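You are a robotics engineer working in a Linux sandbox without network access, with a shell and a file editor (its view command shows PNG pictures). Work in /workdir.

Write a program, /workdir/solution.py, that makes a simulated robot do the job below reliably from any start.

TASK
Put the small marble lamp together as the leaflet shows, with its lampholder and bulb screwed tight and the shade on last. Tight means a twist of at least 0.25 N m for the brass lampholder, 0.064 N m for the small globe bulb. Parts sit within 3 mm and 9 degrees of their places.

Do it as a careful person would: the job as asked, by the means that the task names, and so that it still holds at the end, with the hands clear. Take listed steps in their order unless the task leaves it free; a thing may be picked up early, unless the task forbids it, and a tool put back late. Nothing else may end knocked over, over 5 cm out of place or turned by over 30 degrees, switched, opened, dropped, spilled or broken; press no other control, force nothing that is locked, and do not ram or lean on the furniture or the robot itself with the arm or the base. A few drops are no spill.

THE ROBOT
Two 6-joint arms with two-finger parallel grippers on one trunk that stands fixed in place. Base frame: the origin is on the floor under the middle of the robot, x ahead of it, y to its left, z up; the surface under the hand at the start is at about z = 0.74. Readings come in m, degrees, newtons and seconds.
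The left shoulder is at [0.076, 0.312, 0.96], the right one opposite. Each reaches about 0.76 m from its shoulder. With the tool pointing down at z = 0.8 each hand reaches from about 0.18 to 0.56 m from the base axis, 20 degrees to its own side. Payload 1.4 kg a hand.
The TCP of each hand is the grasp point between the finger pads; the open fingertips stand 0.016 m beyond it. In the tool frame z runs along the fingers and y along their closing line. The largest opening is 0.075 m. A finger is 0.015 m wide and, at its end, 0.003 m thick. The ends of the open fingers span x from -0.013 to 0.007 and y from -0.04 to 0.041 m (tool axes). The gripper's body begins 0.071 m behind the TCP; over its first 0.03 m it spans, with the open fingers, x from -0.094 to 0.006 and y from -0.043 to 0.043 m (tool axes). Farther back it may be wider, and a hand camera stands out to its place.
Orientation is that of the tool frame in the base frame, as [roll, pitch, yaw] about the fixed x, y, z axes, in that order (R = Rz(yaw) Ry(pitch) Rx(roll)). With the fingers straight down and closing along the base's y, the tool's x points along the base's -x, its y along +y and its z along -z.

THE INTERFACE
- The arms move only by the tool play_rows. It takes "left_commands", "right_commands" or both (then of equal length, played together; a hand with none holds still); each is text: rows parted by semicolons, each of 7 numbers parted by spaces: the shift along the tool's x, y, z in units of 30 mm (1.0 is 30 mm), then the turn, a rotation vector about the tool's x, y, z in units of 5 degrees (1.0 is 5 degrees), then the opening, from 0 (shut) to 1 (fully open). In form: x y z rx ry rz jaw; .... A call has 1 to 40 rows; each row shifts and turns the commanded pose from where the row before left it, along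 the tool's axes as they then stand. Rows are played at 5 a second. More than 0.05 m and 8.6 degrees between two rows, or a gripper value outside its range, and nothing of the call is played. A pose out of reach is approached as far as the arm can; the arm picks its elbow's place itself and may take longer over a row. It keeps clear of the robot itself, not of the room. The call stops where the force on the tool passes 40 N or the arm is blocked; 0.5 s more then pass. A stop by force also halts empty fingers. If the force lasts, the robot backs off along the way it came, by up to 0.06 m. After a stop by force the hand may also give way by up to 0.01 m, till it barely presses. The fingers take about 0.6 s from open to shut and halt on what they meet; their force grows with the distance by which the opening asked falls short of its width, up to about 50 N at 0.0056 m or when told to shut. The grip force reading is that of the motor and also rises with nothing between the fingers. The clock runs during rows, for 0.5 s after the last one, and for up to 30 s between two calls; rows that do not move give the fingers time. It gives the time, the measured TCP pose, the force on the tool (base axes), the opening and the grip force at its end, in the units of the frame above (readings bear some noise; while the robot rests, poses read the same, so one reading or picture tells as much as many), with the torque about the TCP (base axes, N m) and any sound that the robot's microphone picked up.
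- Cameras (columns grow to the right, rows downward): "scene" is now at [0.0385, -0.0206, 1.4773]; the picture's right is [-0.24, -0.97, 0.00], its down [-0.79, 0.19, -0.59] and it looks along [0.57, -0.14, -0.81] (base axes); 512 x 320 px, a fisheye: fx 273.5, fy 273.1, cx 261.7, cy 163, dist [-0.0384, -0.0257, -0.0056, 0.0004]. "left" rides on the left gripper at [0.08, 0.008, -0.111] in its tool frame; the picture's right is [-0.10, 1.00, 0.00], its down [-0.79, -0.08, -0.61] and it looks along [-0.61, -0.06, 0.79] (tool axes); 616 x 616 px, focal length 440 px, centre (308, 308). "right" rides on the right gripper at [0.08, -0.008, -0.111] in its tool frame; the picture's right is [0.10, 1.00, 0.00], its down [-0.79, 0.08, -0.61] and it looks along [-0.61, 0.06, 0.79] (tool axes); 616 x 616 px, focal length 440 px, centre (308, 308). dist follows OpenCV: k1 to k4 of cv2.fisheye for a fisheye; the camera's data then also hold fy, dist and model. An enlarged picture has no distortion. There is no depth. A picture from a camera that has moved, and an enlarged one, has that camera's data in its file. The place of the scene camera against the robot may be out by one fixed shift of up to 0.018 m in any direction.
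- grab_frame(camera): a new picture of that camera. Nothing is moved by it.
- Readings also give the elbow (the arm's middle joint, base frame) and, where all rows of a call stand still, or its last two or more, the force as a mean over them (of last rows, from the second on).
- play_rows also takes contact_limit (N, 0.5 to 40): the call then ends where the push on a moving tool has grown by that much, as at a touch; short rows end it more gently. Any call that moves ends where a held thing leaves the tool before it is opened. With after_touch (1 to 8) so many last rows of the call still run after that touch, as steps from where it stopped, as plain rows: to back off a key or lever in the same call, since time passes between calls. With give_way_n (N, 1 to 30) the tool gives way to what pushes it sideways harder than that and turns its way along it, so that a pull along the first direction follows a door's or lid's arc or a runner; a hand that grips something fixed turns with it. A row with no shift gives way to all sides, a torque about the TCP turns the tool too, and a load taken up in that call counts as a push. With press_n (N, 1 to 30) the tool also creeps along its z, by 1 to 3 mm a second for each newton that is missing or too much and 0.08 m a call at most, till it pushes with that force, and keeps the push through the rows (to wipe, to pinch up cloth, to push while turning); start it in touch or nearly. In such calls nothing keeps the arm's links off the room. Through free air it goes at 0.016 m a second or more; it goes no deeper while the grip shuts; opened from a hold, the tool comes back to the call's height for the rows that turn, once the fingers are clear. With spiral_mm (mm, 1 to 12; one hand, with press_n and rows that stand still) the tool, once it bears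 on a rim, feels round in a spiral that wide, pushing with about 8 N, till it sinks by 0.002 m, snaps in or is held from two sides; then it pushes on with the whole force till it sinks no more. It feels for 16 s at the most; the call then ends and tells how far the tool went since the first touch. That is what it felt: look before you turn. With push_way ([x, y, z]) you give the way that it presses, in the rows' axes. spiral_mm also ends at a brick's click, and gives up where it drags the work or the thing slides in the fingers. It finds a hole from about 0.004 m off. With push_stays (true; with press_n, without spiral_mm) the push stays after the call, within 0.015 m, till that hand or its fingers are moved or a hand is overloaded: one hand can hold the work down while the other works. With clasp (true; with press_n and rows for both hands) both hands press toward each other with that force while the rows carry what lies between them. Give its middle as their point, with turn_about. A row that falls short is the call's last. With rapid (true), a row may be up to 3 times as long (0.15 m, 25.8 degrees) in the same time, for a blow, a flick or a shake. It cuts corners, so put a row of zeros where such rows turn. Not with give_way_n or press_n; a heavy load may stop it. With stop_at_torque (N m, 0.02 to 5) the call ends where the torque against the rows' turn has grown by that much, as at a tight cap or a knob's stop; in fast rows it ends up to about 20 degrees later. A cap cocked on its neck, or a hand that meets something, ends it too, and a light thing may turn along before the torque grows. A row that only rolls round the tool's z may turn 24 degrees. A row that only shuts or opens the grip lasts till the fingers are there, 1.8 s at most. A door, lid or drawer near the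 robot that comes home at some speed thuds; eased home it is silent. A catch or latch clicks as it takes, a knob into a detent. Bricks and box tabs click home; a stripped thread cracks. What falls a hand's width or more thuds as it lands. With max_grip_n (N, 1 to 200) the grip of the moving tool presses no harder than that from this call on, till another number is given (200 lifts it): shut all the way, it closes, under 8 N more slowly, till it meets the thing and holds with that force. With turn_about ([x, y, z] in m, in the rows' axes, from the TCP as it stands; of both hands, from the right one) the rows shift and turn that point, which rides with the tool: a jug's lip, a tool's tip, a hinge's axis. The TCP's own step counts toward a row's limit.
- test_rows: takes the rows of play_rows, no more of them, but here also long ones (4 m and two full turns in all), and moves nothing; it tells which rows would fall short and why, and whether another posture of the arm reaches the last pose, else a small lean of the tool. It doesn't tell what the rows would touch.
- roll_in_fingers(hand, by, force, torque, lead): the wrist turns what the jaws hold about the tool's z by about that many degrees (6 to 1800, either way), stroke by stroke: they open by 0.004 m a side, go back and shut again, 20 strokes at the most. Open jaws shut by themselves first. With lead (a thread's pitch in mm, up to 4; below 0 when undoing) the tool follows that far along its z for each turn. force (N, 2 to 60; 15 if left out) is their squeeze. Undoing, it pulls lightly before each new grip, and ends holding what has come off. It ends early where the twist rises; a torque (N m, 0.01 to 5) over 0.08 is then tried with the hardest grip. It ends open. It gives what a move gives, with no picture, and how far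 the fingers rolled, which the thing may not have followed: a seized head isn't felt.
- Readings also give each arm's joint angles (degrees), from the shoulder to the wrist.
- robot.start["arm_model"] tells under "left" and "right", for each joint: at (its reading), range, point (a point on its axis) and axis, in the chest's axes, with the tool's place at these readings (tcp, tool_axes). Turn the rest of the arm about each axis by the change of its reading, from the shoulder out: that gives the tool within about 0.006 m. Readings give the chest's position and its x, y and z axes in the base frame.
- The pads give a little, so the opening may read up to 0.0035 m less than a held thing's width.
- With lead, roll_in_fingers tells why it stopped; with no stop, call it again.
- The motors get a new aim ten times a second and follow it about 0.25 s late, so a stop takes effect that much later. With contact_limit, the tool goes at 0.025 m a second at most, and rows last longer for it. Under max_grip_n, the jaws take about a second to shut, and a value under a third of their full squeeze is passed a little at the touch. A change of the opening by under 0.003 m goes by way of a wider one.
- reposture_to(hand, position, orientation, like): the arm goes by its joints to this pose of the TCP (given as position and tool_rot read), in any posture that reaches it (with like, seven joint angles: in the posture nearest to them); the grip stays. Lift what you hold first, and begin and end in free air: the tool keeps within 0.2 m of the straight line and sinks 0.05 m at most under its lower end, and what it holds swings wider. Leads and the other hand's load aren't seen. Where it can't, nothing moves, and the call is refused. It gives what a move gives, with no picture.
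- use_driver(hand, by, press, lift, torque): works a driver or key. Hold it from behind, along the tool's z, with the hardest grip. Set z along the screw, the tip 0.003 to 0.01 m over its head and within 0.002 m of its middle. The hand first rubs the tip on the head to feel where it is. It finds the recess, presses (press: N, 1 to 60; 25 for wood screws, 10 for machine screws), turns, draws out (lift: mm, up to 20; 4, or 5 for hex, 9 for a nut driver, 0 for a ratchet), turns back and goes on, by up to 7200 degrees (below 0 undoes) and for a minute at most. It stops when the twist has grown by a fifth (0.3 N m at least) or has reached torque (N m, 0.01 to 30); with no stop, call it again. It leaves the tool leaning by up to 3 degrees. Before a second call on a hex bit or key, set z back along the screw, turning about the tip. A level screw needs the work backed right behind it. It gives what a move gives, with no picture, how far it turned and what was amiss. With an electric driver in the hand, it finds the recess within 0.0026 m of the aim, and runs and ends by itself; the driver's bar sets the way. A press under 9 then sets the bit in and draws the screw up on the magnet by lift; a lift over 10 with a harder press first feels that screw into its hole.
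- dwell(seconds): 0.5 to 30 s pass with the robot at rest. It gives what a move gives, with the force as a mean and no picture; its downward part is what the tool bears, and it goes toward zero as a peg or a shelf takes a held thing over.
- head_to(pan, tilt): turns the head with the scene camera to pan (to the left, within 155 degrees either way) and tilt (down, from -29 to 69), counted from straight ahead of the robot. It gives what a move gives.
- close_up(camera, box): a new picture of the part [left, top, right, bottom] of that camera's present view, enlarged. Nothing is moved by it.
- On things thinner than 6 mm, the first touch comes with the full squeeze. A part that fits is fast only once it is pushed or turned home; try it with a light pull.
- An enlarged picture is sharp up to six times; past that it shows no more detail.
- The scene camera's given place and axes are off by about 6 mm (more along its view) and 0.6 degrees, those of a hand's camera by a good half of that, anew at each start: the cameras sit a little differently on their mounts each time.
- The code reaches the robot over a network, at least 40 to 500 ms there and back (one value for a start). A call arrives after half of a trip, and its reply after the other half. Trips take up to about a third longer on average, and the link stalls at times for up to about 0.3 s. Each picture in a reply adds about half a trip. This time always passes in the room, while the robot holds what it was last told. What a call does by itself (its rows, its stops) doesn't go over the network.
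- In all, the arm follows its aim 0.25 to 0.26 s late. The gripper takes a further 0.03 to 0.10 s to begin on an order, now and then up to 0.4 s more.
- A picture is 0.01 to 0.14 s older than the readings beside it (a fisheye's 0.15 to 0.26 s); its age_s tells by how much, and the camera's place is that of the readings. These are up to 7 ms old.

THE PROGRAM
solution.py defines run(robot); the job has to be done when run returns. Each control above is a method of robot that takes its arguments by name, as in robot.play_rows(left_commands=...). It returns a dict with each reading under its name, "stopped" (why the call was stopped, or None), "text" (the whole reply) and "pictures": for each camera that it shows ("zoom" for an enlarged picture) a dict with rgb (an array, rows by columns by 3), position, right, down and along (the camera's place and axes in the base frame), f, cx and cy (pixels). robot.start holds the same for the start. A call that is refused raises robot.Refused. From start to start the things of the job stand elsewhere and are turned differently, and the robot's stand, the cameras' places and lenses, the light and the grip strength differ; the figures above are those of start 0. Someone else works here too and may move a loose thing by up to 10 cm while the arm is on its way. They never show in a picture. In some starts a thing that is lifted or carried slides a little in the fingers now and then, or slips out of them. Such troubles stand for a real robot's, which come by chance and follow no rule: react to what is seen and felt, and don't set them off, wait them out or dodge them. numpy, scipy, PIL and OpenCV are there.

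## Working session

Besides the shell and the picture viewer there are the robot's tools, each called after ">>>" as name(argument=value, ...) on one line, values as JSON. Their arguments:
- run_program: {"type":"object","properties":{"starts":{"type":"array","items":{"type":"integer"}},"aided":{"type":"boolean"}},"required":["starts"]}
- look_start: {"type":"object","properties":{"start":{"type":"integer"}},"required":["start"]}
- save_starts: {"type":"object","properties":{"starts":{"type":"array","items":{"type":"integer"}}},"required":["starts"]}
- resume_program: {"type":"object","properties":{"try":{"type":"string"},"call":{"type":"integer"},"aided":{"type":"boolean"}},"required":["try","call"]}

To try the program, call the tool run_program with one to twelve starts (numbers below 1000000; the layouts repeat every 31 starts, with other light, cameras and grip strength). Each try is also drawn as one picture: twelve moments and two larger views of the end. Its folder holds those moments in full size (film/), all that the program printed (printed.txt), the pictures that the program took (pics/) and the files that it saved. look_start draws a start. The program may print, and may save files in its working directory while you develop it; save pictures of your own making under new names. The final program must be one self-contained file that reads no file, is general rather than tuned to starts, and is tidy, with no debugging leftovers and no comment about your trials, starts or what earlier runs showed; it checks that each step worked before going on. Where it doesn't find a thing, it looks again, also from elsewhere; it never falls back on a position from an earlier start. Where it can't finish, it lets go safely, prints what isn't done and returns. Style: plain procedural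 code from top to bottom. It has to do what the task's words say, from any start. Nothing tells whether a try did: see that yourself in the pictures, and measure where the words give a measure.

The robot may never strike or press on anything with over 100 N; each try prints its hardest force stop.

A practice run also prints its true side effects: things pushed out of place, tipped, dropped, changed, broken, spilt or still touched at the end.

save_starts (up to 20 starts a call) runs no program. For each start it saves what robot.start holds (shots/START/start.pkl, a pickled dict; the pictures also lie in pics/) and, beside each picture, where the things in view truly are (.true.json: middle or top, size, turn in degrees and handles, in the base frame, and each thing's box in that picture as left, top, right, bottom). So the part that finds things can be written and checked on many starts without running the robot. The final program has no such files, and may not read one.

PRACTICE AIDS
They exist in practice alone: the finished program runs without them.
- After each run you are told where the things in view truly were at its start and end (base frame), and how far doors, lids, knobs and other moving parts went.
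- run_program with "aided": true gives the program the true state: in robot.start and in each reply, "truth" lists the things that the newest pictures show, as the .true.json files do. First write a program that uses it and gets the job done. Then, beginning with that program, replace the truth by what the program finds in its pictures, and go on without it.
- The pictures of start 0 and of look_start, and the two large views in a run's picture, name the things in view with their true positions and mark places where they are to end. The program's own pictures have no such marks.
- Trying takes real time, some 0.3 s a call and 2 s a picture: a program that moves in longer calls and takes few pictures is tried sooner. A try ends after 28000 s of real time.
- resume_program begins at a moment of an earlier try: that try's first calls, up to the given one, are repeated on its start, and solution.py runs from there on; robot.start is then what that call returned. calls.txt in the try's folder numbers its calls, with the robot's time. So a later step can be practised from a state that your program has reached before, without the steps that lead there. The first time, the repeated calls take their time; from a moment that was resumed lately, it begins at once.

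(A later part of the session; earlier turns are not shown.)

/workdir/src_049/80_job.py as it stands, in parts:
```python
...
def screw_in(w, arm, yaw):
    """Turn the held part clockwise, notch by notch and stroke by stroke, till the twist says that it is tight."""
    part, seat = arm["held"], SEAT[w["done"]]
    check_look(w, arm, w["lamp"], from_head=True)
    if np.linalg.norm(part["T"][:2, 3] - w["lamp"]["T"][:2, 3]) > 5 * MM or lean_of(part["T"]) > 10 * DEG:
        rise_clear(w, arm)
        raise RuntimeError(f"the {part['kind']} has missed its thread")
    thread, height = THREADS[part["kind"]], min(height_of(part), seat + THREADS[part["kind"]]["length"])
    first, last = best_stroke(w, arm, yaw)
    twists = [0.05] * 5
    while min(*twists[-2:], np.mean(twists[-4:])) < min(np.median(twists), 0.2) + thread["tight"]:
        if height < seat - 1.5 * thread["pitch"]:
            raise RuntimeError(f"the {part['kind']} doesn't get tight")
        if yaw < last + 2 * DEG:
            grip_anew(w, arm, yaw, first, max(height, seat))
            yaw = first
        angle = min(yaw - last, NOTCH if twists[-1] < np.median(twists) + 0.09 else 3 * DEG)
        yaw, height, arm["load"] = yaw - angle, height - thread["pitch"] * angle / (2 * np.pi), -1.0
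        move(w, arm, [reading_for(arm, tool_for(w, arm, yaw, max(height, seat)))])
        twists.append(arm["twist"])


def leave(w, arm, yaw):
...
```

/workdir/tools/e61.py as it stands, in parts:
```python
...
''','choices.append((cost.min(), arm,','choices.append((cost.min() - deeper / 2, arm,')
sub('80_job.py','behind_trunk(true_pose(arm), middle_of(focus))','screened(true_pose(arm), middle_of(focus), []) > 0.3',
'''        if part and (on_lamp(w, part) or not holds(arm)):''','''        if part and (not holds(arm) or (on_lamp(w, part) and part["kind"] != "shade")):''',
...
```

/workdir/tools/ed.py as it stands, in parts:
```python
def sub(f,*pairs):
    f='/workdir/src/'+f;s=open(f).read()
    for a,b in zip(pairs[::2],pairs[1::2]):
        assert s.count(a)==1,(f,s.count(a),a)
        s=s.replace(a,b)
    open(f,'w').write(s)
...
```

>>> run_program(starts=[217,218,219,220,221,222,223,224,227,229,231,232])

```text
start 217: the program ran to its end; ended at 1107 s after 773 calls; force stops 0; side effects: none; picture: runs/049_start217/film.png
truly, at the start (base frame, m): tall marble taper middle [0.612, 0.143, 0.77], turned 130.0 degrees; brass band middle [0.54, 0.245, 0.757], turned -90.0 degrees; brass band middle [0.54, 0.175, 0.757], turned -90.0 degrees; green marble block middle [0.685, 0.233, 0.747], turned 110.0 degrees; green marble block middle [0.332, 0.318, 0.747], turned -158.0 degrees; flared marble block middle [0.301, -0.144, 0.765], turned -124.0 degrees; small linen lampshade middle [0.532, -0.312, 0.785], turned -80.0 degrees; brass lampholder middle [0.552, -0.157, 0.759], turned 78.0 degrees; small globe bulb middle [0.351, -0.49, 0.772], turned 176.0 degrees; marble lamp foot middle [0.455, -0.03, 0.835], turned -90.0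 degrees
truly, at the end (base frame, m): tall marble taper middle [0.455, -0.03, 0.794], turned 89.0 degrees; brass band middle [0.455, -0.031, 0.845], turned 180.0 degrees; brass band middle [0.455, -0.03, 0.864], turned 179.0 degrees; brass band middle [0.455, -0.03, 0.826], turned 180.0 degrees; green marble block middle [0.455, -0.031, 0.855], turned 0.0 degrees; green marble block middle [0.455, -0.031, 0.836], turned 179.0 degrees; flared marble block middle [0.455, -0.03, 0.892], turned -91.0 degrees; small linen lampshade middle [0.456, -0.031, 0.978], turned 28.0 degrees; brass lampholder middle [0.455, -0.03, 0.936], turned 146.0 degrees; small globe bulb middle [0.455, -0.03, 0.971], turned -48.0 degrees
After 1 of 10 parts: the band isn't between the fingers.
The lamp is put together.

start 218: the program ran to its end; ended at 1043 s after 737 calls; force stops 0; side effects: none; picture: runs/049_start218/film.png
truly, at the start (base frame, m): tall marble taper middle [0.423, 0.469, 0.77], turned 144.0 degrees; brass band middle [0.49, 0.365, 0.757], turned -90.0 degrees; brass band middle [0.49, 0.295, 0.757], turned -90.0 degrees; brass band middle [0.49, 0.225, 0.757], turned -90.0 degrees; green marble block middle [0.252, 0.089, 0.747], turned 93.0 degrees; green marble block middle [0.609, 0.276, 0.747], turned -12.0 degrees; flared marble block middle [0.261, -0.001, 0.765], turned 99.0 degrees; small linen lampshade middle [0.612, -0.254, 0.785], turned 98.0 degrees; brass lampholder middle [0.242, -0.243, 0.759], turned -146.0 degrees; small globe bulb middle [0.315, -0.094, 0.772], turned 22.0 degrees; marble lamp foot middle [0.405, 0.02, 0.835], turned -90.0 degrees
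truly, at the end (base frame, m): tall marble taper middle [0.405, 0.019, 0.794], turned 0.0 degrees; brass band middle [0.405, 0.02, 0.864], turned 179.0 degrees; brass band middle [0.405, 0.02, 0.826], turned 180.0 degrees; green marble block middle [0.405, 0.02, 0.836], turned 90.0 degrees; flared marble block middle [0.405, 0.02, 0.892], turned 90.0 degrees; small linen lampshade middle [0.405, 0.02, 0.978], turned 154.0 degrees; brass lampholder middle [0.405, 0.02, 0.936], turned -169.0 degrees; small globe bulb middle [0.405, 0.02, 0.971], turned -9.0 degrees
The lamp is put together.

start 219: the program ran to its end; ended at 1006 s after 704 calls; force stops 0; side effects: none; picture: runs/049_start219/film.png
truly, at the start (base frame, m): tall marble taper middle [0.481, 0.138, 0.77], turned 177.0 degrees; brass band middle [0.44, 0.415, 0.757], turned -90.0 degrees; brass band middle [0.44, 0.345, 0.757], turned -90.0 degrees; brass band middle [0.44, 0.275, 0.757], turned -90.0 degrees; green marble block middle [0.347, 0.279, 0.747], turned -68.0 degrees; flared marble block middle [0.281, -0.109, 0.765], turned -50.0 degrees; small linen lampshade middle [0.499, -0.316, 0.785], turned -65.0 degrees; brass lampholder middle [0.402, -0.098, 0.759], turned 101.0 degrees; small globe bulb middle [0.229, -0.225, 0.772], turned 150.0 degrees; marble lamp foot middle [0.355, 0.07, 0.835], turned -90.0 degrees
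truly, at the end (base frame, m): tall marble taper middle [0.355, 0.07, 0.794], turned 180.0 degrees; brass band middle [0.355, 0.07, 0.826], turned 179.0 degrees; flared marble block middle [0.355, 0.07, 0.892], turned -90.0 degrees; small linen lampshade middle [0.355, 0.071, 0.978], turned 31.0 degrees; brass lampholder middle [0.355, 0.07, 0.936], turned 173.0 degrees; small globe bulb middle [0.355, 0.07, 0.971], turned -150.0 degrees
The lamp is put together.

start 220: the program ran to its end; ended at 964 s after 707 calls; force stops 0; side effects: none; picture: runs/049_start220/film.png
truly, at the start (base frame, m): tall marble taper middle [0.47, 0.381, 0.77], turned 87.0 degrees; brass band middle [0.49, 0.265, 0.757], turned -90.0 degrees; brass band middle [0.49, 0.195, 0.757], turned -90.0 degrees; brass band middle [0.49, 0.125, 0.757], turned -90.0 degrees; green marble block middle [0.533, 0.001, 0.747], turned 178.0 degrees; green marble block middle [0.32, 0.282, 0.747], turned -22.0 degrees; flared marble block middle [0.276, -0.105, 0.765], turned 40.0 degrees; small linen lampshade middle [0.465, -0.344, 0.785], turned -112.0 degrees; brass lampholder middle [0.265, -0.368, 0.759], turned 21.0 degrees; small globe bulb middle [0.253, -0.45, 0.772], turned 62.0 degrees; marble lamp foot middle [0.405, -0.08, 0.835], turned -90.0 degrees; leaflet middle [0.699, -0.165, 0.873], turned -90.0 degrees
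truly, at the end (base frame, m): tall marble taper middle [0.405, -0.081, 0.794], turned 0.0 degrees; brass band middle [0.405, -0.08, 0.864], turned 179.0 degrees; brass band middle [0.405, -0.08, 0.845], turned 179.0 degrees; brass band middle [0.405, -0.08, 0.826], turned 180.0 degrees; green marble block middle [0.404, -0.08, 0.855], turned 180.0 degrees; green marble block middle [0.405, -0.08, 0.836], turned 180.0 degrees; flared marble block middle [0.404, -0.08, 0.892], turned 0.0 degrees; small linen lampshade middle [0.405, -0.08, 0.978], turned 30.0 degrees; brass lampholder middle [0.405, -0.08, 0.936], turned 164.0 degrees; small globe bulb middle [0.405, -0.08, 0.971], turned -102.0 degrees; model shelf middle [0.355, 0.905, 0.757], turned 0.0 degrees
The lamp is put together.

start 221: the program ran to its end; ended at 1057 s after 739 calls; force stops 0; side effects: none; picture: runs/049_start221/film.png
truly, at the start (base frame, m): tall marble taper middle [0.346, 0.059, 0.77], turned 69.0 degrees; brass band middle [0.44, 0.265, 0.757], turned -90.0 degrees; brass band middle [0.44, 0.195, 0.757], turned -90.0 degrees; brass band middle [0.44, 0.125, 0.757], turned -90.0 degrees; green marble block middle [0.328, 0.244, 0.747], turned -40.0 degrees; green marble block middle [0.303, 0.17, 0.747], turned -29.0 degrees; flared marble block middle [0.281, -0.31, 0.765], turned -69.0 degrees; small linen lampshade middle [0.434, -0.281, 0.785], turned -32.0 degrees; brass lampholder middle [0.263, -0.218, 0.759], turned 64.0 degrees; small globe bulb middle [0.53, -0.456, 0.772], turned -118.0 degrees; marble lamp foot middle [0.355, -0.08, 0.835], turned -90.0 degrees; leaflet middle [0.67, 0.019, 0.873], turned -87.0 degrees
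truly, at the end (base frame, m): tall marble taper middle [0.355, -0.08, 0.794], turned 89.0 degrees; brass band middle [0.355, -0.08, 0.864], turned 179.0 degrees; brass band middle [0.355, -0.08, 0.826], turned 180.0 degrees; green marble block middle [0.355, -0.08, 0.855], turned 180.0 degrees; flared marble block middle [0.355, -0.08, 0.892], turned 89.0 degrees; small linen lampshade middle [0.356, -0.079, 0.978], turned 31.0 degrees; brass lampholder middle [0.355, -0.08, 0.936], turned 56.0 degrees; small globe bulb middle [0.355, -0.08, 0.971], turned -14.0 degrees; model shelf middle [0.305, 0.905, 0.757], turned 0.0 degrees
After 4 of 10 parts: the green isn't where it should be.
The lamp is put together.

start 222: the program ran to its end; ended at 925 s after 716 calls; force stops 0; side effects: none; picture: runs/049_start222/film.png
truly, at the start (base frame, m): tall marble taper middle [0.347, 0.367, 0.77], turned 157.0 degrees; brass band middle [0.49, 0.265, 0.757], turned -90.0 degrees; brass band middle [0.49, 0.195, 0.757], turned -90.0 degrees; brass band middle [0.49, 0.125, 0.757], turned -90.0 degrees; green marble block middle [0.311, 0.239, 0.747], turned -43.0 degrees; green marble block middle [0.387, 0.208, 0.747], turned 82.0 degrees; flared marble block middle [0.331, 0.095, 0.765], turned -38.0 degrees; small linen lampshade middle [0.465, -0.253, 0.785], turned -90.0 degrees; brass lampholder middle [0.257, -0.051, 0.759], turned 175.0 degrees; marble lamp foot middle [0.405, -0.08, 0.835], turned -90.0 degrees
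truly, at the end (base frame, m): tall marble taper middle [0.405, -0.08, 0.794], turned 0.0 degrees; brass band middle [0.405, -0.081, 0.826], turned 180.0 degrees; brass band middle [0.405, -0.081, 0.864], turned 179.0 degrees; green marble block middle [0.405, -0.081, 0.855], turned 180.0 degrees; green marble block middle [0.405, -0.08, 0.836], turned 89.0 degrees; small linen lampshade middle [0.403, -0.08, 0.978], turned -89.0 degrees; brass lampholder middle [0.405, -0.08, 0.936], turned 156.0 degrees; small globe bulb middle [0.405, -0.08, 0.971], turned 151.0 degrees; model shelf middle [0.355, 0.905, 0.757], turned 0.0 degrees
The lamp is put together.

start 223: the program ran to its end; ended at 1086 s after 766 calls; force stops 0; side effects: none; picture: runs/049_start223/film.png
truly, at the start (base frame, m): tall marble taper middle [0.312, 0.083, 0.77], turned -75.0 degrees; brass band middle [0.49, 0.215, 0.757], turned -90.0 degrees; brass band middle [0.49, 0.145, 0.757], turned -90.0 degrees; brass band middle [0.49, 0.075, 0.757], turned -90.0 degrees; green marble block middle [0.241, -0.13, 0.747], turned -14.0 degrees; green marble block middle [0.346, 0.297, 0.747], turned -91.0 degrees; flared marble block middle [0.285, -0.299, 0.765], turned -1.0 degrees; small linen lampshade middle [0.528, -0.433, 0.785], turned -56.0 degrees; brass lampholder middle [0.474, -0.249, 0.759], turned -109.0 degrees; small globe bulb middle [0.357, -0.376, 0.772], turned -104.0 degrees; marble lamp foot middle [0.405, -0.13, 0.835], turned -90.0 degrees; leaflet middle [0.701, -0.098, 0.873], turned -88.0 degrees
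truly, at the end (base frame, m): tall marble taper middle [0.406, -0.13, 0.794], turned -90.0 degrees; brass band middle [0.405, -0.131, 0.826], turned 180.0 degrees; brass band middle [0.406, -0.13, 0.864], turned 180.0 degrees; brass band middle [0.406, -0.131, 0.845], turned -1.0 degrees; green marble block middle [0.406, -0.13, 0.836], turned 0.0 degrees; flared marble block middle [0.406, -0.13, 0.892], turned -1.0 degrees; small linen lampshade middle [0.407, -0.13, 0.978], turned 31.0 degrees; brass lampholder middle [0.405, -0.13, 0.936], turned -68.0 degrees; small globe bulb middle [0.405, -0.13, 0.971], turned -14.0 degrees; model shelf middle [0.355, 0.855, 0.757], turned 0.0 degrees
After 7 of 10 parts: the right arm stopped: stopped in row 3 (right hand): the held thing left the tool; the commanded pose is now the measured one.
The lamp is put together.

start 224: the program ran to its end; ended at 904 s after 737 calls; force stops 0; side effects: none; picture: runs/049_start224/film.png
truly, at the start (base frame, m): tall marble taper middle [0.346, 0.366, 0.77], turned 23.0 degrees; brass band middle [0.54, 0.365, 0.757], turned -90.0 degrees; brass band middle [0.54, 0.295, 0.757], turned -90.0 degrees; brass band middle [0.54, 0.225, 0.757], turned -90.0 degrees; green marble block middle [0.399, 0.21, 0.747], turned 102.0 degrees; green marble block middle [0.45, 0.346, 0.747], turned 168.0 degrees; flared marble block middle [0.326, 0.17, 0.765], turned -46.0 degrees; small linen lampshade middle [0.476, -0.218, 0.785], turned 93.0 degrees; brass lampholder middle [0.331, -0.05, 0.759], turned -4.0 degrees; small globe bulb middle [0.314, -0.17, 0.772], turned -56.0 degrees; marble lamp foot middle [0.455, 0.02, 0.835], turned -90.0 degrees
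truly, at the end (base frame, m): tall marble taper middle [0.455, 0.02, 0.794], turned 0.0 degrees; brass band middle [0.455, 0.02, 0.826], turned 180.0 degrees; brass band middle [0.455, 0.02, 0.845], turned 180.0 degrees; green marble block middle [0.455, 0.019, 0.836], turned 89.0 degrees; flared marble block middle [0.455, 0.02, 0.892], turned -180.0 degrees; small linen lampshade middle [0.455, 0.021, 0.978], turned 154.0 degrees; brass lampholder middle [0.455, 0.02, 0.936], turned 6.0 degrees; small globe bulb middle [0.455, 0.02, 0.971], turned -41.0 degrees
The lamp is put together.

start 227: the program ran to its end; ended at 1012 s after 766 calls; force stops 0; side effects: none; picture: runs/049_start227/film.png
truly, at the start (base frame, m): tall marble taper middle [0.264, 0.313, 0.77], turned -133.0 degrees; brass band middle [0.49, 0.315, 0.757], turned -90.0 degrees; brass band middle [0.49, 0.245, 0.757], turned -90.0 degrees; brass band middle [0.49, 0.175, 0.757], turned -90.0 degrees; green marble block middle [0.387, 0.22, 0.747], turned -102.0 degrees; green marble block middle [0.284, 0.229, 0.747], turned 97.0 degrees; flared marble block middle [0.273, 0.017, 0.765], turned 124.0 degrees; small linen lampshade middle [0.567, -0.385, 0.785], turned -165.0 degrees; brass lampholder middle [0.329, -0.188, 0.759], turned 41.0 degrees; small globe bulb middle [0.262, -0.102, 0.772], turned 48.0 degrees; marble lamp foot middle [0.405, -0.03, 0.835], turned -90.0 degrees
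truly, at the end (base frame, m): tall marble taper middle [0.405, -0.03, 0.794], turned 0.0 degrees; brass band middle [0.405, -0.03, 0.826], turned 180.0 degrees; brass band middle [0.405, -0.03, 0.864], turned 180.0 degrees; green marble block middle [0.405, -0.03, 0.855], turned 180.0 degrees; green marble block middle [0.405, -0.03, 0.836], turned 90.0 degrees; small linen lampshade middle [0.404, -0.029, 0.978], turned -88.0 degrees; brass lampholder middle [0.405, -0.03, 0.936], turned -5.0 degrees; small globe bulb middle [0.405, -0.03, 0.971], turned 18.0 degrees
The lamp is put together.

start 229: the program ran to its end; ended at 1003 s after 811 calls; force stops 0; side effects: none; picture: runs/049_start229/film.png
truly, at the start (base frame, m): tall marble taper middle [0.256, 0.083, 0.77], turned -83.0 degrees; brass band middle [0.49, 0.265, 0.757], turned -90.0 degrees; brass band middle [0.49, 0.195, 0.757], turned -90.0 degrees; brass band middle [0.49, 0.125, 0.757], turned -90.0 degrees; green marble block middle [0.35, 0.353, 0.747], turned -151.0 degrees; green marble block middle [0.275, -0.015, 0.747], turned -143.0 degrees; flared marble block middle [0.592, -0.049, 0.765], turned -91.0 degrees; small linen lampshade middle [0.502, -0.418, 0.785], turned 44.0 degrees; brass lampholder middle [0.559, -0.152, 0.759], turned -43.0 degrees; small globe bulb middle [0.356, -0.336, 0.772], turned 99.0 degrees; marble lamp foot middle [0.405, -0.08, 0.835], turned -90.0 degrees
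truly, at the end (base frame, m): tall marble taper middle [0.405, -0.08, 0.794], turned -91.0 degrees; brass band middle [0.406, -0.08, 0.864], turned 180.0 degrees; brass band middle [0.405, -0.08, 0.845], turned 179.0 degrees; brass band middle [0.405, -0.08, 0.826], turned 179.0 degrees; green marble block middle [0.406, -0.08, 0.855], turned 89.0 degrees; green marble block middle [0.405, -0.08, 0.836], turned -91.0 degrees; small linen lampshade middle [0.405, -0.08, 0.978], turned 151.0 degrees; brass lampholder middle [0.405, -0.08, 0.936], turned 2.0 degrees; small globe bulb middle [0.405, -0.08, 0.971], turned -128.0 degrees; model shelf middle [0.355, 0.905, 0.757], turned 0.0 degrees
After 2 of 10 parts: the left arm stopped: stopped in row 3 (left hand): the held thing left the tool; the commanded pose is now the measured one.
After 2 of 10 parts: the left arm stopped: stopped in row 3 (left hand): the held thing left the tool; the commanded pose is now the measured one.
The lamp is put together.

start 231: the program ran to its end; ended at 1065 s after 764 calls; force stops 0; side effects: none; picture: runs/049_start231/film.png
truly, at the start (base frame, m): tall marble taper middle [0.357, 0.011, 0.77], turned 121.0 degrees; brass band middle [0.44, 0.215, 0.757], turned -90.0 degrees; brass band middle [0.44, 0.145, 0.757], turned -90.0 degrees; brass band middle [0.44, 0.075, 0.757], turned -90.0 degrees; green marble block middle [0.39, 0.315, 0.747], turned -39.0 degrees; green marble block middle [0.274, 0.116, 0.747], turned 88.0 degrees; flared marble block middle [0.47, -0.084, 0.765], turned 58.0 degrees; small linen lampshade middle [0.29, -0.342, 0.785], turned -107.0 degrees; brass lampholder middle [0.21, -0.183, 0.759], turned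 132.0 degrees; small globe bulb middle [0.471, -0.468, 0.772], turned 138.0 degrees; marble lamp foot middle [0.355, -0.13, 0.835], turned -90.0 degrees; leaflet middle [0.656, 0.005, 0.873], turned -81.0 degrees
truly, at the end (base frame, m): tall marble taper middle [0.355, -0.131, 0.794], turned 90.0 degrees; brass band middle [0.355, -0.131, 0.826], turned 180.0 degrees; green marble block middle [0.356, -0.13, 0.836], turned 90.0 degrees; flared marble block middle [0.355, -0.13, 0.892], turned -1.0 degrees; small linen lampshade middle [0.356, -0.131, 0.978], turned 31.0 degrees; brass lampholder middle [0.355, -0.13, 0.936], turned 146.0 degrees; small globe bulb middle [0.355, -0.13, 0.971], turned -58.0 degrees; model shelf middle [0.305, 0.855, 0.757], turned 0.0 degrees; model end panel middle [0.43, 0.837, 0.782], turned -180.0 degrees
After 6 of 10 parts: the right arm stopped: stopped in row 14 (right hand): the held thing left the tool; the commanded pose is now the measured one.
The lamp is put together.

start 232: the program ran to its end; ended at 960 s after 768 calls; force stops 0; side effects: none; picture: runs/049_start232/film.png
truly, at the start (base frame, m): tall marble taper middle [0.389, 0.455, 0.77], turned -42.0 degrees; brass band middle [0.44, 0.315, 0.757], turned -90.0 degrees; brass band middle [0.44, 0.245, 0.757], turned -90.0 degrees; brass band middle [0.44, 0.175, 0.757], turned -90.0 degrees; green marble block middle [0.306, 0.228, 0.747], turned -160.0 degrees; green marble block middle [0.511, 0.063, 0.747], turned -115.0 degrees; flared marble block middle [0.221, -0.028, 0.765], turned 107.0 degrees; small linen lampshade middle [0.464, -0.434, 0.785], turned 100.0 degrees; brass lampholder middle [0.21, -0.223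, 0.759], turned 4.0 degrees; small globe bulb middle [0.386, -0.162, 0.772], turned 179.0 degrees; marble lamp foot middle [0.355, -0.03, 0.835], turned -90.0 degrees; leaflet middle [0.681, -0.084, 0.873], turned -83.0 degrees
truly, at the end (base frame, m): tall marble taper middle [0.355, -0.03, 0.794], turned 179.0 degrees; flared marble block middle [0.355, -0.03, 0.891], turned 89.0 degrees; small linen lampshade middle [0.355, -0.029, 0.977], turned -92.0 degrees; brass lampholder middle [0.355, -0.03, 0.935], turned -53.0 degrees; small globe bulb middle [0.355, -0.03, 0.971], turned 164.0 degrees
The lamp is put together.
```

```bash
cd /workdir; ls runs/049_start232; sed -n '1,3p;500,504p' runs/049_start232/calls.txt | cut -c1-400
```

```text
calls.txt
film
film.png
pics
printed.txt
solution.py
1 1.2 s head_to
2 7.4 s play_rows
3 16.1 s play_rows
500 628.8 s play_rows
501 632.2 s play_rows
502 634.0 s play_rows
503 635.0 s play_rows
504 636.0 s play_rows
```

View /workdir/runs/049_start232/film.png

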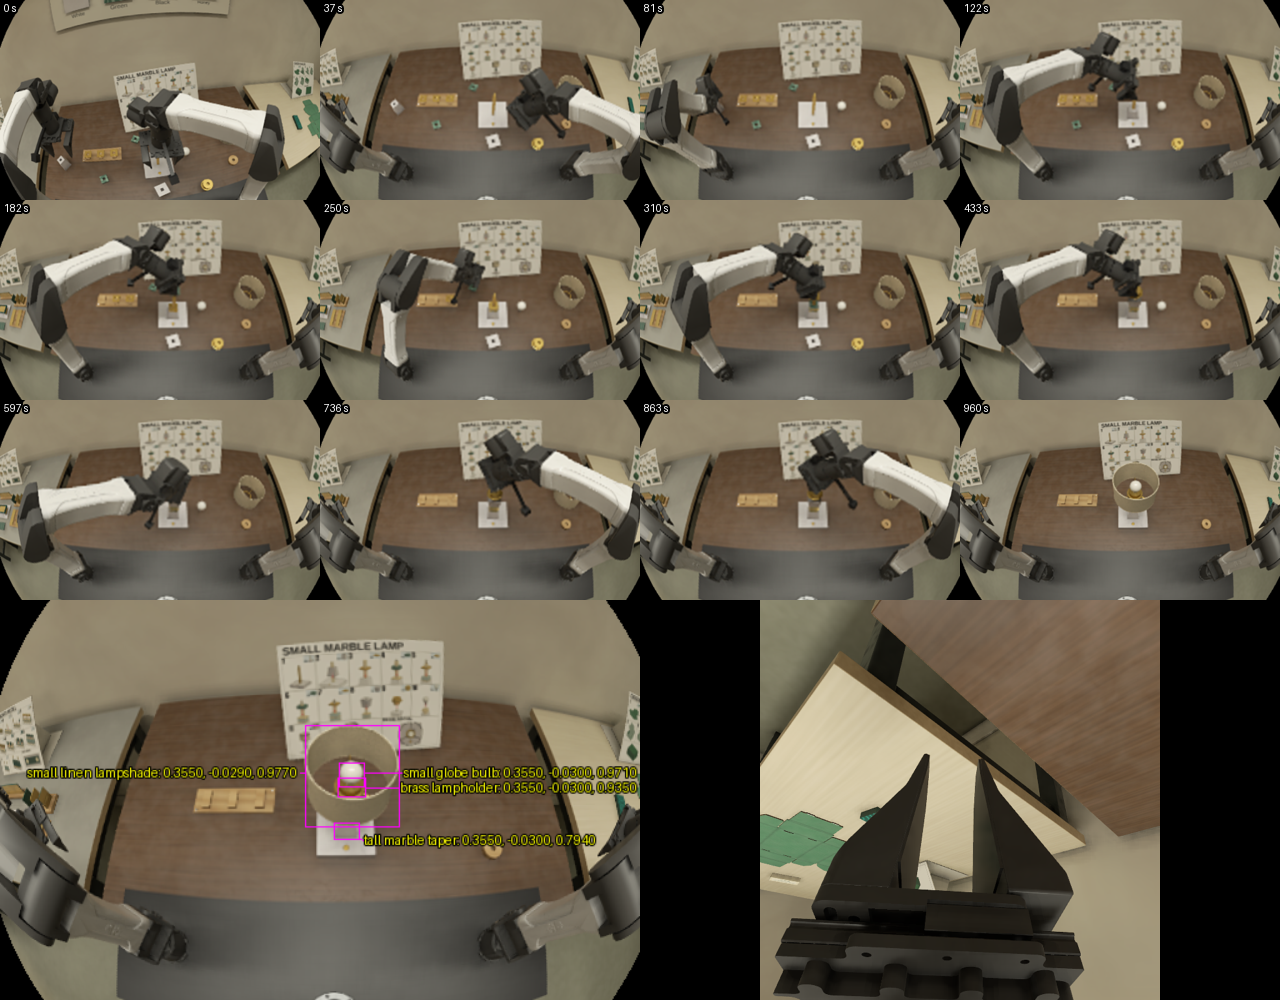

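```bash
cd /workdir/tools; python3 - <<'E'
from ed import *
sub('80_job.py','''        twists.append(arm["twist"])
''','''        twists.append(arm["twist"])
    print(f"The {part['kind']} is tight: {twists[-1]:.2f} N m, against {np.median(twists):.2f} N m running free.")
''')
E
cd ..; tools/build.sh; cat src/20_shapes.py src/30_vision.py src/35_find.py
```

```text
# ---------------------------------------------------------------- shapes (given in millimetres)

def solid(points_mm, seen=True, hides=True):
    """A convex piece: its face planes, and its edges with the normals of the two faces at each."""
    points = np.asarray(points_mm, float) * MM
    hull = ConvexHull(points)
    normals = hull.equations[:, :3]
    edges = [[*points[np.delete(hull.simplices[i], k)], normals[i], normals[j]]
             for i, around in enumerate(hull.neighbors) for k, j in enumerate(around)
             if seen and i < j and normals[i] @ normals[j] < 0.99999]
    middle = (points.min(0) + points.max(0)) / 2
    return {"points": points, "planes": np.unique(hull.equations.round(7), axis=0), "hides": hides,
            "edges": np.array(edges).reshape(-1, 4, 3), "middle": middle,
            "radius": np.linalg.norm(points - middle, axis=1).max()}


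def square(*levels, **kind):
    """A piece of square section from (width, height) levels."""
    return solid([(a * w / 2, b * w / 2, z) for w, z in levels for a in (-1, 1) for b in (-1, 1)], **kind)


def turned(*levels, **kind):
    """A round piece from (diameter, height) levels."""
    angles = np.arange(32) * np.pi / 16
    return solid([(d / 2 * np.cos(a), d / 2 * np.sin(a), z) for d, z in levels for a in angles], **kind)


def box(xs, ys, zs, **kind):
    return solid([(x, y, z) for x in xs for y in ys for z in zs], **kind)


def mark(section, width, z):
    """The outline of a hole or ring on a level face."""
    return section((width, z), (width - 0.1, z + 0.01), hides=False)


def wire(*points_mm):
    """A line that shows from every side."""
    points = np.asarray(points_mm, float) * MM
    return {"points": points, "hides": False, "edges": np.array([[a, b, UP, -UP] for a, b in zip(points, points[1:])])}


def lifted(shape, height):
    return [solid((piece["points"] + UP * height) / MM, len(piece["edges"]) > 0, piece["hides"]) for piece in shape]


def block(below, above, height):
    return [square((below, 0), (above, height)), mark(square, 13.3, height), mark(square, 13.3, -0.01)]


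def shade_shape():
    wall = [solid([(r * np.cos(a), r * np.sin(a), z) for a in (k * np.pi / 8 - 0.02, (k + 1) * np.pi / 8 + 0.02)
                   for r in (72, 74.5) for z in (0, 89)], seen=False) for k in range(16)]
    return wall + [turned((150, 0), (150, 90), hides=False), mark(turned, 58, 9), mark(turned, 47, 9)]


SHAPES = {
    "foot": [square((130, 0), (130, 24)), square((12, 24), (12, 172), (9, 176)), turned((7.8, 176), (7.8, 190))],
    "taper": block(52, 36, 60),
    "band": block(38, 38, 5),
    "green": block(36, 36, 14),
    "flared": block(36, 50, 50),
    "holder": [turned((31, 0), (31, 19)), turned((56, 19), (56, 22)), turned((43, 22), (43, 38)),
               mark(turned, 15.3, 38)],
    "bulb": [turned((8.5, 0.3), (13.9, 3.8), (13.9, 16)), turned((16.8, 15.6), (30.8, 32)),
             turned(*[(40 * np.cos(a * DEG), 44 + 20 * np.sin(a * DEG)) for a in range(-47, 86, 12)])],
    "shade": shade_shape(),
    "ring": [turned((52, 0), (52, 15)), mark(turned, 15, 15)],
    "tray": [box((-35, 35), (-105, 105), (0, 5))] + [box((-25, 25), (y - 11, y + 11), (5, 15)) for y in (-70, 0, 70)],
    "leaflet": [solid([(x, y, z) for y in (-210, 210) for x, z in ((-96, 2), (40, 265), (96, 0))])],
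}

# Points on the foot's brass dot and on the shade's spokes, and on either side of them.
DOT = np.array([[(x, side, 24.5) for x in np.linspace(-48, -42, 30)] for side in (0, -13, 13)])
SPOKES = np.array([[rot(UP * turn * DEG) @ (x, side, 8) for turn in (0, 120, 240) for x in np.r_[33:70:2, 70:74.5:0.4]]
                   for side in (0, -4, 4)])


# ---------------------------------------------------------------- fitting shapes to pictures

def camera_pose(picture):
    axes = np.array([picture["right"], picture["down"], picture["along"]]).T
    return pose(picture["position"], Rotation.from_matrix(axes).as_matrix())


def make_view(picture, correction):
    rgb = np.asarray(picture["rgb"], np.float32)
    mix = np.array([[0.33, 0.34, 0.33], [1.0, -1.0, 0.0], [0.5, 0.5, -1.0]], np.float32)
    read = camera_pose(picture)
    return {"rgb": rgb, "read": read, "T": correction @ read, "f": picture["f"], "arms": [],
            "c": np.array([picture["cx"], picture["cy"]]) - 0.5,
            "tone": cv2.GaussianBlur(rgb @ mix.T, (0, 0), 0.8), "level": cv2.blur(rgb.mean(2), (21, 21)) + 25}


def project(view, points):
    local = apply(inv(view["T"]), points)
    return view["c"] + view["f"] * local[..., :2] / np.maximum(local[..., 2:], 1e-3)


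def sample(image, pixels):
    pixels = pixels.astype(np.float32)
    return cv2.remap(image, pixels[..., 0], pixels[..., 1], cv2.INTER_LINEAR, borderMode=cv2.BORDER_REPLICATE)


def in_picture(view, pixels, border=3):
    return ((pixels > border) & (pixels < np.array(view["rgb"].shape[1::-1]) - border)).all(-1)


def hidden(eye, points, bodies):
    """Which of the points lie behind a piece of one of the bodies."""
    out = np.zeros(len(points), bool)
    for body in bodies:
        back = inv(body["T"])
        start = apply(back, points)
        way = apply(back, eye) - start
        along = unit(way)
        for piece in body["shape"]:
            if not piece["hides"]:
                continue
            off = piece["middle"] - start
            near = np.flatnonzero(~out & ((off ** 2).sum(1) - (off * along).sum(1) ** 2 < piece["radius"] ** 2))
            if not len(near):
                continue
            height = start[near] @ piece["planes"][:, :3].T + piece["planes"][:, 3] + 0.15 * MM
            rate = way[near] @ piece["planes"][:, :3].T + 1e-12
            cut = -height / rate
            out[near] = np.where(rate < 0, cut, 0).max(1).clip(0) < np.where(rate > 0, cut, 1).min(1).clip(None, 1)
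    return out


def behind_arms(view, points):
    return hidden(np.zeros(3), apply(inv(view["T"]), points), view["arms"])


def outline(view, body, bodies, spacing=5.0):
    """Points on the body's visible edges, about spacing pixels apart, and the edges' directions."""
    edges = np.concatenate([piece["edges"] for piece in body["shape"]])
    eye = view["T"][:3, 3]
    sight = unit(apply(inv(body["T"]), eye) - edges[:, 0])
    first, second = (sight * edges[:, 2]).sum(1), (sight * edges[:, 3]).sum(1)
    crease = ((edges[:, 2] * edges[:, 3]).sum(1) < 0.8) & (np.minimum(first, second) > 0.05)
    edges = edges[(first * second < 0) | crease]
    a, b = apply(body["T"], edges[:, 0]), apply(body["T"], edges[:, 1])
    length = np.linalg.norm(project(view, a) - project(view, b), axis=1).clip(1e-6, 3000)
    ends = np.cumsum(length)
    marks = np.arange(spacing / 2, length.sum(), spacing)
    k = np.searchsorted(ends, marks).clip(0, len(ends) - 1)
    points = b[k] + (a[k] - b[k]) * ((ends[k] - marks) / length[k])[:, None]
    keep = in_picture(view, project(view, points))
    keep[keep] = ~behind_arms(view, points[keep])
    keep[keep] = ~hidden(eye, points[keep], [body] + [other for other in bodies if other is not body])
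    return points[keep], unit(b - a)[k][keep]


def edge_pixels(view, points, ways):
    pixels = project(view, points)
    along = unit(project(view, points + ways * 1e-4) - pixels)
    return pixels, along, along[:, ::-1] * [1, -1]


def edge_offsets(view, pixels, along, across, reach):
    """For each model edge point: how far off the likeliest picture edge lies, and how clear it is (0 to 1)."""
    steps = np.arange(-int(2 * reach) - 3, int(2 * reach) + 4)
    line = pixels[:, None] + steps[None, :, None] * across[:, None]
    strips = [sample(view["tone"], line + s * along[:, None]) for s in (-2, 0, 2)]
    mean = sum(strips) / 3
    slope = np.linalg.norm(mean[:, 2:] - mean[:, :-2], axis=2) / 2
    askew = np.linalg.norm(strips[2] - strips[0], axis=2)[:, 2:-2] / 4
    before, here, after = slope[:, :-2], slope[:, 1:-1], slope[:, 2:]
    strength = here / sample(view["level"], line[:, 2:-2])
    clear = strength ** 2 / (strength ** 2 + 0.03 ** 2) * (here >= before) * (here > after) * (askew < 0.5 * here)
    best = (clear * strength ** 0.3 * np.exp(-0.5 * (steps[2:-2] / reach) ** 2)).argmax(1)
    at = np.arange(len(pixels)), best
    fine = 0.5 * (after[at] - before[at]) / np.maximum(2 * here[at] - before[at] - after[at], 1e-6)
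    return steps[2:-2][best] + fine.clip(-0.5, 0.5), clear[at]


def edge_field(tone, level, blur):
    """Edge strength as a two-channel picture: cosine and sine of twice the edge's angle."""
    gx, gy = (cv2.Sobel(tone, cv2.CV_32F, *order) / (8 * level[..., None]) for order in ((1, 0), (0, 1)))
    xx, yy, xy = (gx * gx).sum(2), (gy * gy).sum(2), (gx * gy).sum(2)
    scale = cv2.dilate(xx + yy, np.ones((5, 5), np.uint8)) + 0.03 ** 2
    return cv2.GaussianBlur(np.dstack([(xx - yy) / scale, 2 * xy / scale]), (0, 0), blur)


def best_shift(view, points, ways, reach):
    """The shift in the picture, up to reach pixels, that lays the model's edges best on the picture's."""
    reach = int(min(reach, 200) / 2) + 1
    if "field" not in view:
        view["field"] = np.pad(edge_field(view["tone"], view["level"], 2.0)[::2, ::2], ((102, 102), (102, 102), (0, 0)))
    pixels, _, across = edge_pixels(view, points, ways)
    score = np.zeros((2 * reach + 1, 2 * reach + 1), np.float32)
    for (u, v), (nx, ny) in zip(np.round(pixels / 2).astype(int) + 102, across.tolist()):
        window = view["field"][v - reach:v + reach + 1, u - reach:u + reach + 1]
        score += window[..., 0] * (nx * nx - ny * ny) + window[..., 1] * (2 * nx * ny)
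    far = np.linspace(-1, 1, 2 * reach + 1) ** 2
    score *= 1 - 0.12 * (far[:, None] + far)
    v, u = np.unravel_index(score.argmax(), score.shape)
    return score[v, u] / (len(points) + 5), 2.0 * np.array([u - reach, v - reach])


def firmness(shift, turn, axes=np.eye(3)):
    """Information matrix of a twist known to within these spreads (mm, degrees) along the given axes."""
    spread = np.r_[np.broadcast_to(shift, 3) * MM, np.broadcast_to(turn, 3) * DEG]
    both = np.kron(np.eye(2), axes)
    return both @ np.diag(spread ** -2.0) @ both.T


def support(view, body, bodies):
    """The share of the body's visible outline that the picture bears out, and the number of points on it."""
    points, ways = outline(view, body, bodies)
    if len(points) < 5:
        return 0.0, 0
    slack = max(1.3, 0.5 * MM * view["f"] / np.linalg.norm(points.mean(0) - view["T"][:3, 3]))
    offset, clear = edge_offsets(view, *edge_pixels(view, points, ways), slack)
    return float(np.mean(np.minimum(2 * clear, 1) * (np.abs(offset) < slack))), len(points)


def adjust(views, bodies, screens, ties, about, reaches=(6, 4, 3, 2, 1.5)):
    """Move cameras and bodies till the bodies' edges lie on the pictures' edges.

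    Each tie (thing, anchor, start, information) lets a camera or body move, and draws it toward its
    start pose, which rides with the anchor if there is one. Screens only hide what lies behind them.
    Returns the covariance of the tied things' twists.
    """
    slot = {id(tie[0]): slice(6 * k, 6 * k + 6) for k, tie in enumerate(ties)}
    size = 6 * len(ties)
    prior = np.zeros((size, size))
    for thing, anchor, _, information in ties:
        rows = np.eye(size)[slot[id(thing)]] - (0 if anchor is None else np.eye(size)[slot[id(anchor)]])
        prior += rows.T @ information @ rows
    for reach in reaches:
        rows, offsets, weights, slacks = [np.zeros((0, size))], [[]], [[]], [[]]
        for view in views:
            for body in bodies:
                points, ways = outline(view, body, bodies + screens)
                if not len(points):
                    continue
                pixels, along, across = edge_pixels(view, points, ways)
                local = apply(inv(view["T"]), points)
                scale = view["f"] / local[:, 2]
                slack = np.maximum(1, 0.25 * MM * scale)
                offset, clear = edge_offsets(view, pixels, along, across, max(reach, 1.5 * slack.mean()))
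                push = np.c_[across, -(across * local[:, :2]).sum(1) / local[:, 2]] @ view["T"][:3, :3].T
                push = np.c_[push, np.cross(points - about, push)] * scale[:, None]
                row = np.zeros((len(points), size))
                for thing, sign in ((body, 1), (view, -1)):
                    if id(thing) in slot:
                        row[:, slot[id(thing)]] = sign * push
                rows.append(row)
                offsets.append(offset)
                weights.append(clear / (1.5 * slack) ** 2)
                slacks.append(slack)
        J, offset, weight, slack = (np.concatenate(part) for part in (rows, offsets, weights, slacks))
        moved = np.concatenate([twist_between(start, thing["T"], about) for thing, _, start, _ in ties])
        step = np.zeros(size)
        for width in (1.0, 0.7, 0.5, 0.4, 0.4):
            w = weight / (1 + ((offset - J @ step) / (width * np.maximum(reach, 2 * slack))) ** 2) ** 2
            normal = prior + (J.T * w) @ J
            step = np.linalg.solve(normal, J.T @ (w * offset) - prior @ moved)
        for thing, _, _, _ in ties:
            thing["T"] = twisted(thing["T"], step[slot[id(thing)]], about)
    return np.linalg.inv(normal)


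def swing_camera(view, bodies, screens, angle):
    """Coarsely turn the camera, by up to this angle, so that the bodies show where the picture has them."""
    start, tries = view["T"], []
    for roll in np.arange(-int(angle / (2 * DEG)), int(angle / (2 * DEG)) + 1) * 2 * DEG:
        view["T"] = start @ upright([0, 0, 0], roll)
        points, ways = (np.concatenate(part) for part in zip(*[outline(view, b, bodies + screens, 8) for b in bodies]))
        if len(points):
            score, shift = best_shift(view, points, ways, angle * view["f"])
            tries.append((score * (1 - 0.1 * (roll / angle) ** 2), view["T"], project(view, points).mean(0), shift))
    view["T"] = start
    if tries:
        _, T, middle, shift = max(tries, key=lambda entry: entry[0])
        was, now = (unit(np.r_[pixel - view["c"], view["f"]]) for pixel in (middle, middle + shift))
        view["T"] = T @ pose(R=rot(np.cross(now, was)))


# ---------------------------------------------------------------- finding things on the table

COLOUR = {"leaflet": "paper", "foot": "white", "shade": "linen", "tray": "yellow", "holder": "brass", "ring": "yellow",
          "taper": "white", "flared": "white", "bulb": "white", "green": "green", "band": "brass"}
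YAWS = {"leaflet": range(-28, 29, 4), "tray": range(-90, 90, 6), "foot": range(-45, 45, 5),
        "shade": [0], "holder": [0], "ring": [0], "bulb": [0]}
FLAT = 0.01


def mosaic(views):
    """One wide view from enlarged pictures that the scene camera took from the same place."""
    f, size = 900.0, (1500, 720)
    rgb = np.zeros((*size[::-1], 3), np.float32)
    for view in sorted(views, key=lambda v: v["f"]):
        scale = f / view["f"]
        warp = np.c_[np.eye(2) * scale, np.array(size) / 2 - 0.5 - scale * view["c"]]
        inside = cv2.warpAffine(np.ones(view["rgb"].shape[:2], np.float32), warp, size) > 0.999
        rgb[inside] = cv2.warpAffine(view["rgb"], warp, size)[inside]
    read = views[0]["read"]
    picture = {"rgb": rgb, "position": read[:3, 3], "right": read[:3, 0], "down": read[:3, 1], "along": read[:3, 2],
               "f": f, "cx": size[0] / 2, "cy": size[1] / 2}
    return dict(make_view(picture, views[0]["T"] @ inv(read)), arms=views[0]["arms"])


def table_grid(step):
    x, y = np.meshgrid(np.arange(0.15, 0.86, step), np.arange(-0.6, 0.6, step), indexing="ij")
    return np.dstack([x, y, np.full_like(x, TABLE)])


def colour_masks(view):
    """Which pixels show which material, judged against the table's colour. Glare is told by its soft borders."""
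    pixels = project(view, table_grid(0.01)[8:45, 20:-20])
    table = np.median(sample(view["rgb"], pixels)[in_picture(view, pixels)], axis=0)
    around = cv2.medianBlur(view["rgb"][::4, ::4].astype(np.uint8), 51)
    here, around = (np.log((rgb + 4.0) / (table + 4)) for rgb in
                    (cv2.GaussianBlur(view["rgb"], (0, 0), 1), cv2.resize(around, view["rgb"].shape[1::-1])))
    glare = (np.abs(here - around).max(2) < 0.14) & (around[..., 1] < 0.35)
    red, yellow, light = here[..., 0] - here[..., 1], here[..., 1] - here[..., 2], here[..., 1]
    golden = yellow - (around[..., 1] - around[..., 2]).clip(-0.06, 0)
    return {"white": (red < -0.07) & (red > -0.25) & (yellow < -0.08) & (light > -0.1) & ~glare,
            "paper": (red < -0.07) & (light > 0.3),
            "linen": (red < -0.035) & (red > -0.14) & (yellow > -0.03) & (yellow < 0.13) & (light > 0),
            "yellow": (yellow > 0.12) & (light > -0.2),
            "brass": ((golden > 0.28) & (light > -0.3)) | ((golden > 0.4) & (light > -0.7)),
            "green": (red < -0.23) & (light > -1)}


def silhouette(view, bodies):
    mask = np.zeros(view["rgb"].shape[:2], np.uint8)
    for body in bodies:
        for piece in body["shape"]:
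            points = apply(body["T"], piece["points"])
            if piece["hides"] and apply(inv(view["T"]), points)[:, 2].min() > 0.01:
                cv2.fillConvexPoly(mask, cv2.convexHull(project(view, points).round().astype(np.int32)), 1)
    return mask


def grown(mask, pixels):
    return cv2.dilate(mask, np.ones((2 * pixels + 1, 2 * pixels + 1), np.uint8)) > 0


def in_the_open(view, screens):
    """The pixels that neither these bodies nor the robot cover."""
    return ~grown(silhouette(view, screens + [dict(body, T=view["T"] @ body["T"]) for body in view["arms"]]), 3)


def middle_of(body):
    points = np.concatenate([piece["points"] for piece in body["shape"]])
    return apply(body["T"], (points.min(0) + points.max(0)) / 2)


def width_of(body):
    return max(np.ptp(piece["points"][:, 1]) for piece in body["shape"])


def levels_of(body):
    return np.concatenate([apply(body["T"], piece["points"])[:, 2] for piece in body["shape"]])


def resting(shape, tilt):
    """The pose in which the shape rests on the origin at this tilt (degrees)."""
    body = {"shape": shape, "T": pose(R=rot([0, tilt * DEG, 0]))}
    return pose([-middle_of(body)[0], 0, -levels_of(body).min()]) @ body["T"] if tilt else body["T"]


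def height_of(body):
    return body["T"][2, 3] - TABLE


def slid(view, T, point, shift):
    """The pose moved on its level so that this point of it shifts by so many pixels."""
    ray = view["T"][:3, :3] @ np.r_[project(view, point) + shift - view["c"], view["f"]]
    eye = view["T"][:3, 3]
    return pose(eye + ray * (point[2] - eye[2]) / ray[2] - point) @ T


def coloured(view, body, screens, colours):
    """The share of the body's visible patch that has its colour; a hidden body passes."""
    inside = (silhouette(view, [body]) > 0) & in_the_open(view, screens)
    return ((inside & colours[COLOUR[body["kind"]]]).sum() + 20) / (inside.sum() + 20)


def likeness(view, body, screens, colour):
    """How well both the edges and the coloured patch bear the body out (0 to 1)."""
    free, inside = in_the_open(view, screens), silhouette(view, [body])
    patch = colour & free & grown(inside, 11)
    inside = (inside > 0) & free
    share, count = support(view, body, screens)
    return share * min(count / 25, 1) * (patch & inside).sum() / ((patch | inside).sum() + 60)


def lay_on(view, body, screens, turns, reach):
    """Slide the body on its level by up to reach, trying these turns, till it lies best on the picture's edges."""
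    middle, tries = middle_of(body), []
    pixels = reach * view["f"] / np.linalg.norm(middle - view["T"][:3, 3])
    for turn in turns:
        T = twisted(body["T"], np.r_[0, 0, 0, UP * turn], middle)
        points, ways = outline(view, dict(body, T=T), screens)
        if len(points):
            score, shift = best_shift(view, points, ways, pixels)
            tries.append((score, slid(view, T, points.mean(0), shift)))
    if tries:
        body["T"] = max(tries, key=lambda entry: entry[0])[1]
        level = firmness([10, 10, FLAT], [FLAT, FLAT, 8 if len(turns) > 1 else FLAT])
        adjust([view], [body], screens, [(body, None, body["T"], level)], middle_of(body))


def lift_onto(view, body, supports):
    """Bring a body that was found inside the supports up its line of sight, till it lies on them."""
    middle = middle_of(body)
    points = apply(body["T"], np.concatenate([piece["points"] for piece in body["shape"]]))
    points, sight = points + (middle - points) * [0.15, 0.15, 0], view["T"][:3, 3] - middle
    while hidden(points + UP, points, supports).any():
        points, body["T"] = points + sight / sight[2] * MM, pose(sight / sight[2] * MM) @ body["T"]


def turns_to_try(kind, tilt):
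    return np.array(range(0, 360, 10) if tilt % 180 else YAWS.get(kind, range(-45, 45, 9))) * DEG


def candidates(view, kind, colour, count):
    """Places on the table where a patch of that colour, and of a fitting size, shows as such a thing would."""
    points = max((piece["points"] for piece in SHAPES[kind]), key=lambda p: np.ptp(p[:, 1]))
    width, grid = min(np.ptp(points[:, 1]), 0.2), table_grid(0.004)
    pixels = project(view, grid + UP * points[:, 2].mean())
    covered = sample(colour.astype(np.uint8), pixels) * in_picture(view, pixels)
    narrow, wide = (cv2.GaussianBlur(covered.astype(np.float32), (0, 0), width / span) for span in (0.012, 0.005))
    share, patches, places = narrow - wide, cv2.connectedComponents(covered)[1], []
    while len(places) < count and share.max() > 0.08:
        best = np.unravel_index(share.argmax(), share.shape)
        places.append(grid[best])
        share[np.linalg.norm(grid - grid[best], axis=2) < 0.8 * width] = 0
        share[grown((patches == patches[best]).astype(np.uint8), 2)] *= 0.7
    return places


def find(view, colours, kind, shape, known, tilt):
    """The best match, with its likeness, for a thing of this kind at this tilt that the known things don't explain."""
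    colour = colours[COLOUR[kind]] & in_the_open(view, known)
    best = {"likeness": 0}
    for place in candidates(view, kind, colour, 3 if tilt or kind == "leaflet" else 6):
        thing = {"kind": kind, "shape": shape}
        for reach in (0.12, 0.03) if kind in ("leaflet", "tray", "shade", "foot") else (0.03,):
            thing["T"] = pose(place) @ resting(shape, tilt)
            lay_on(view, thing, known, turns_to_try(kind, tilt), reach)
            place = thing["T"][:3, 3]
        thing["likeness"] = likeness(view, thing, known, colour)
        best = max(best, thing, key=lambda entry: entry["likeness"])
    return best
```

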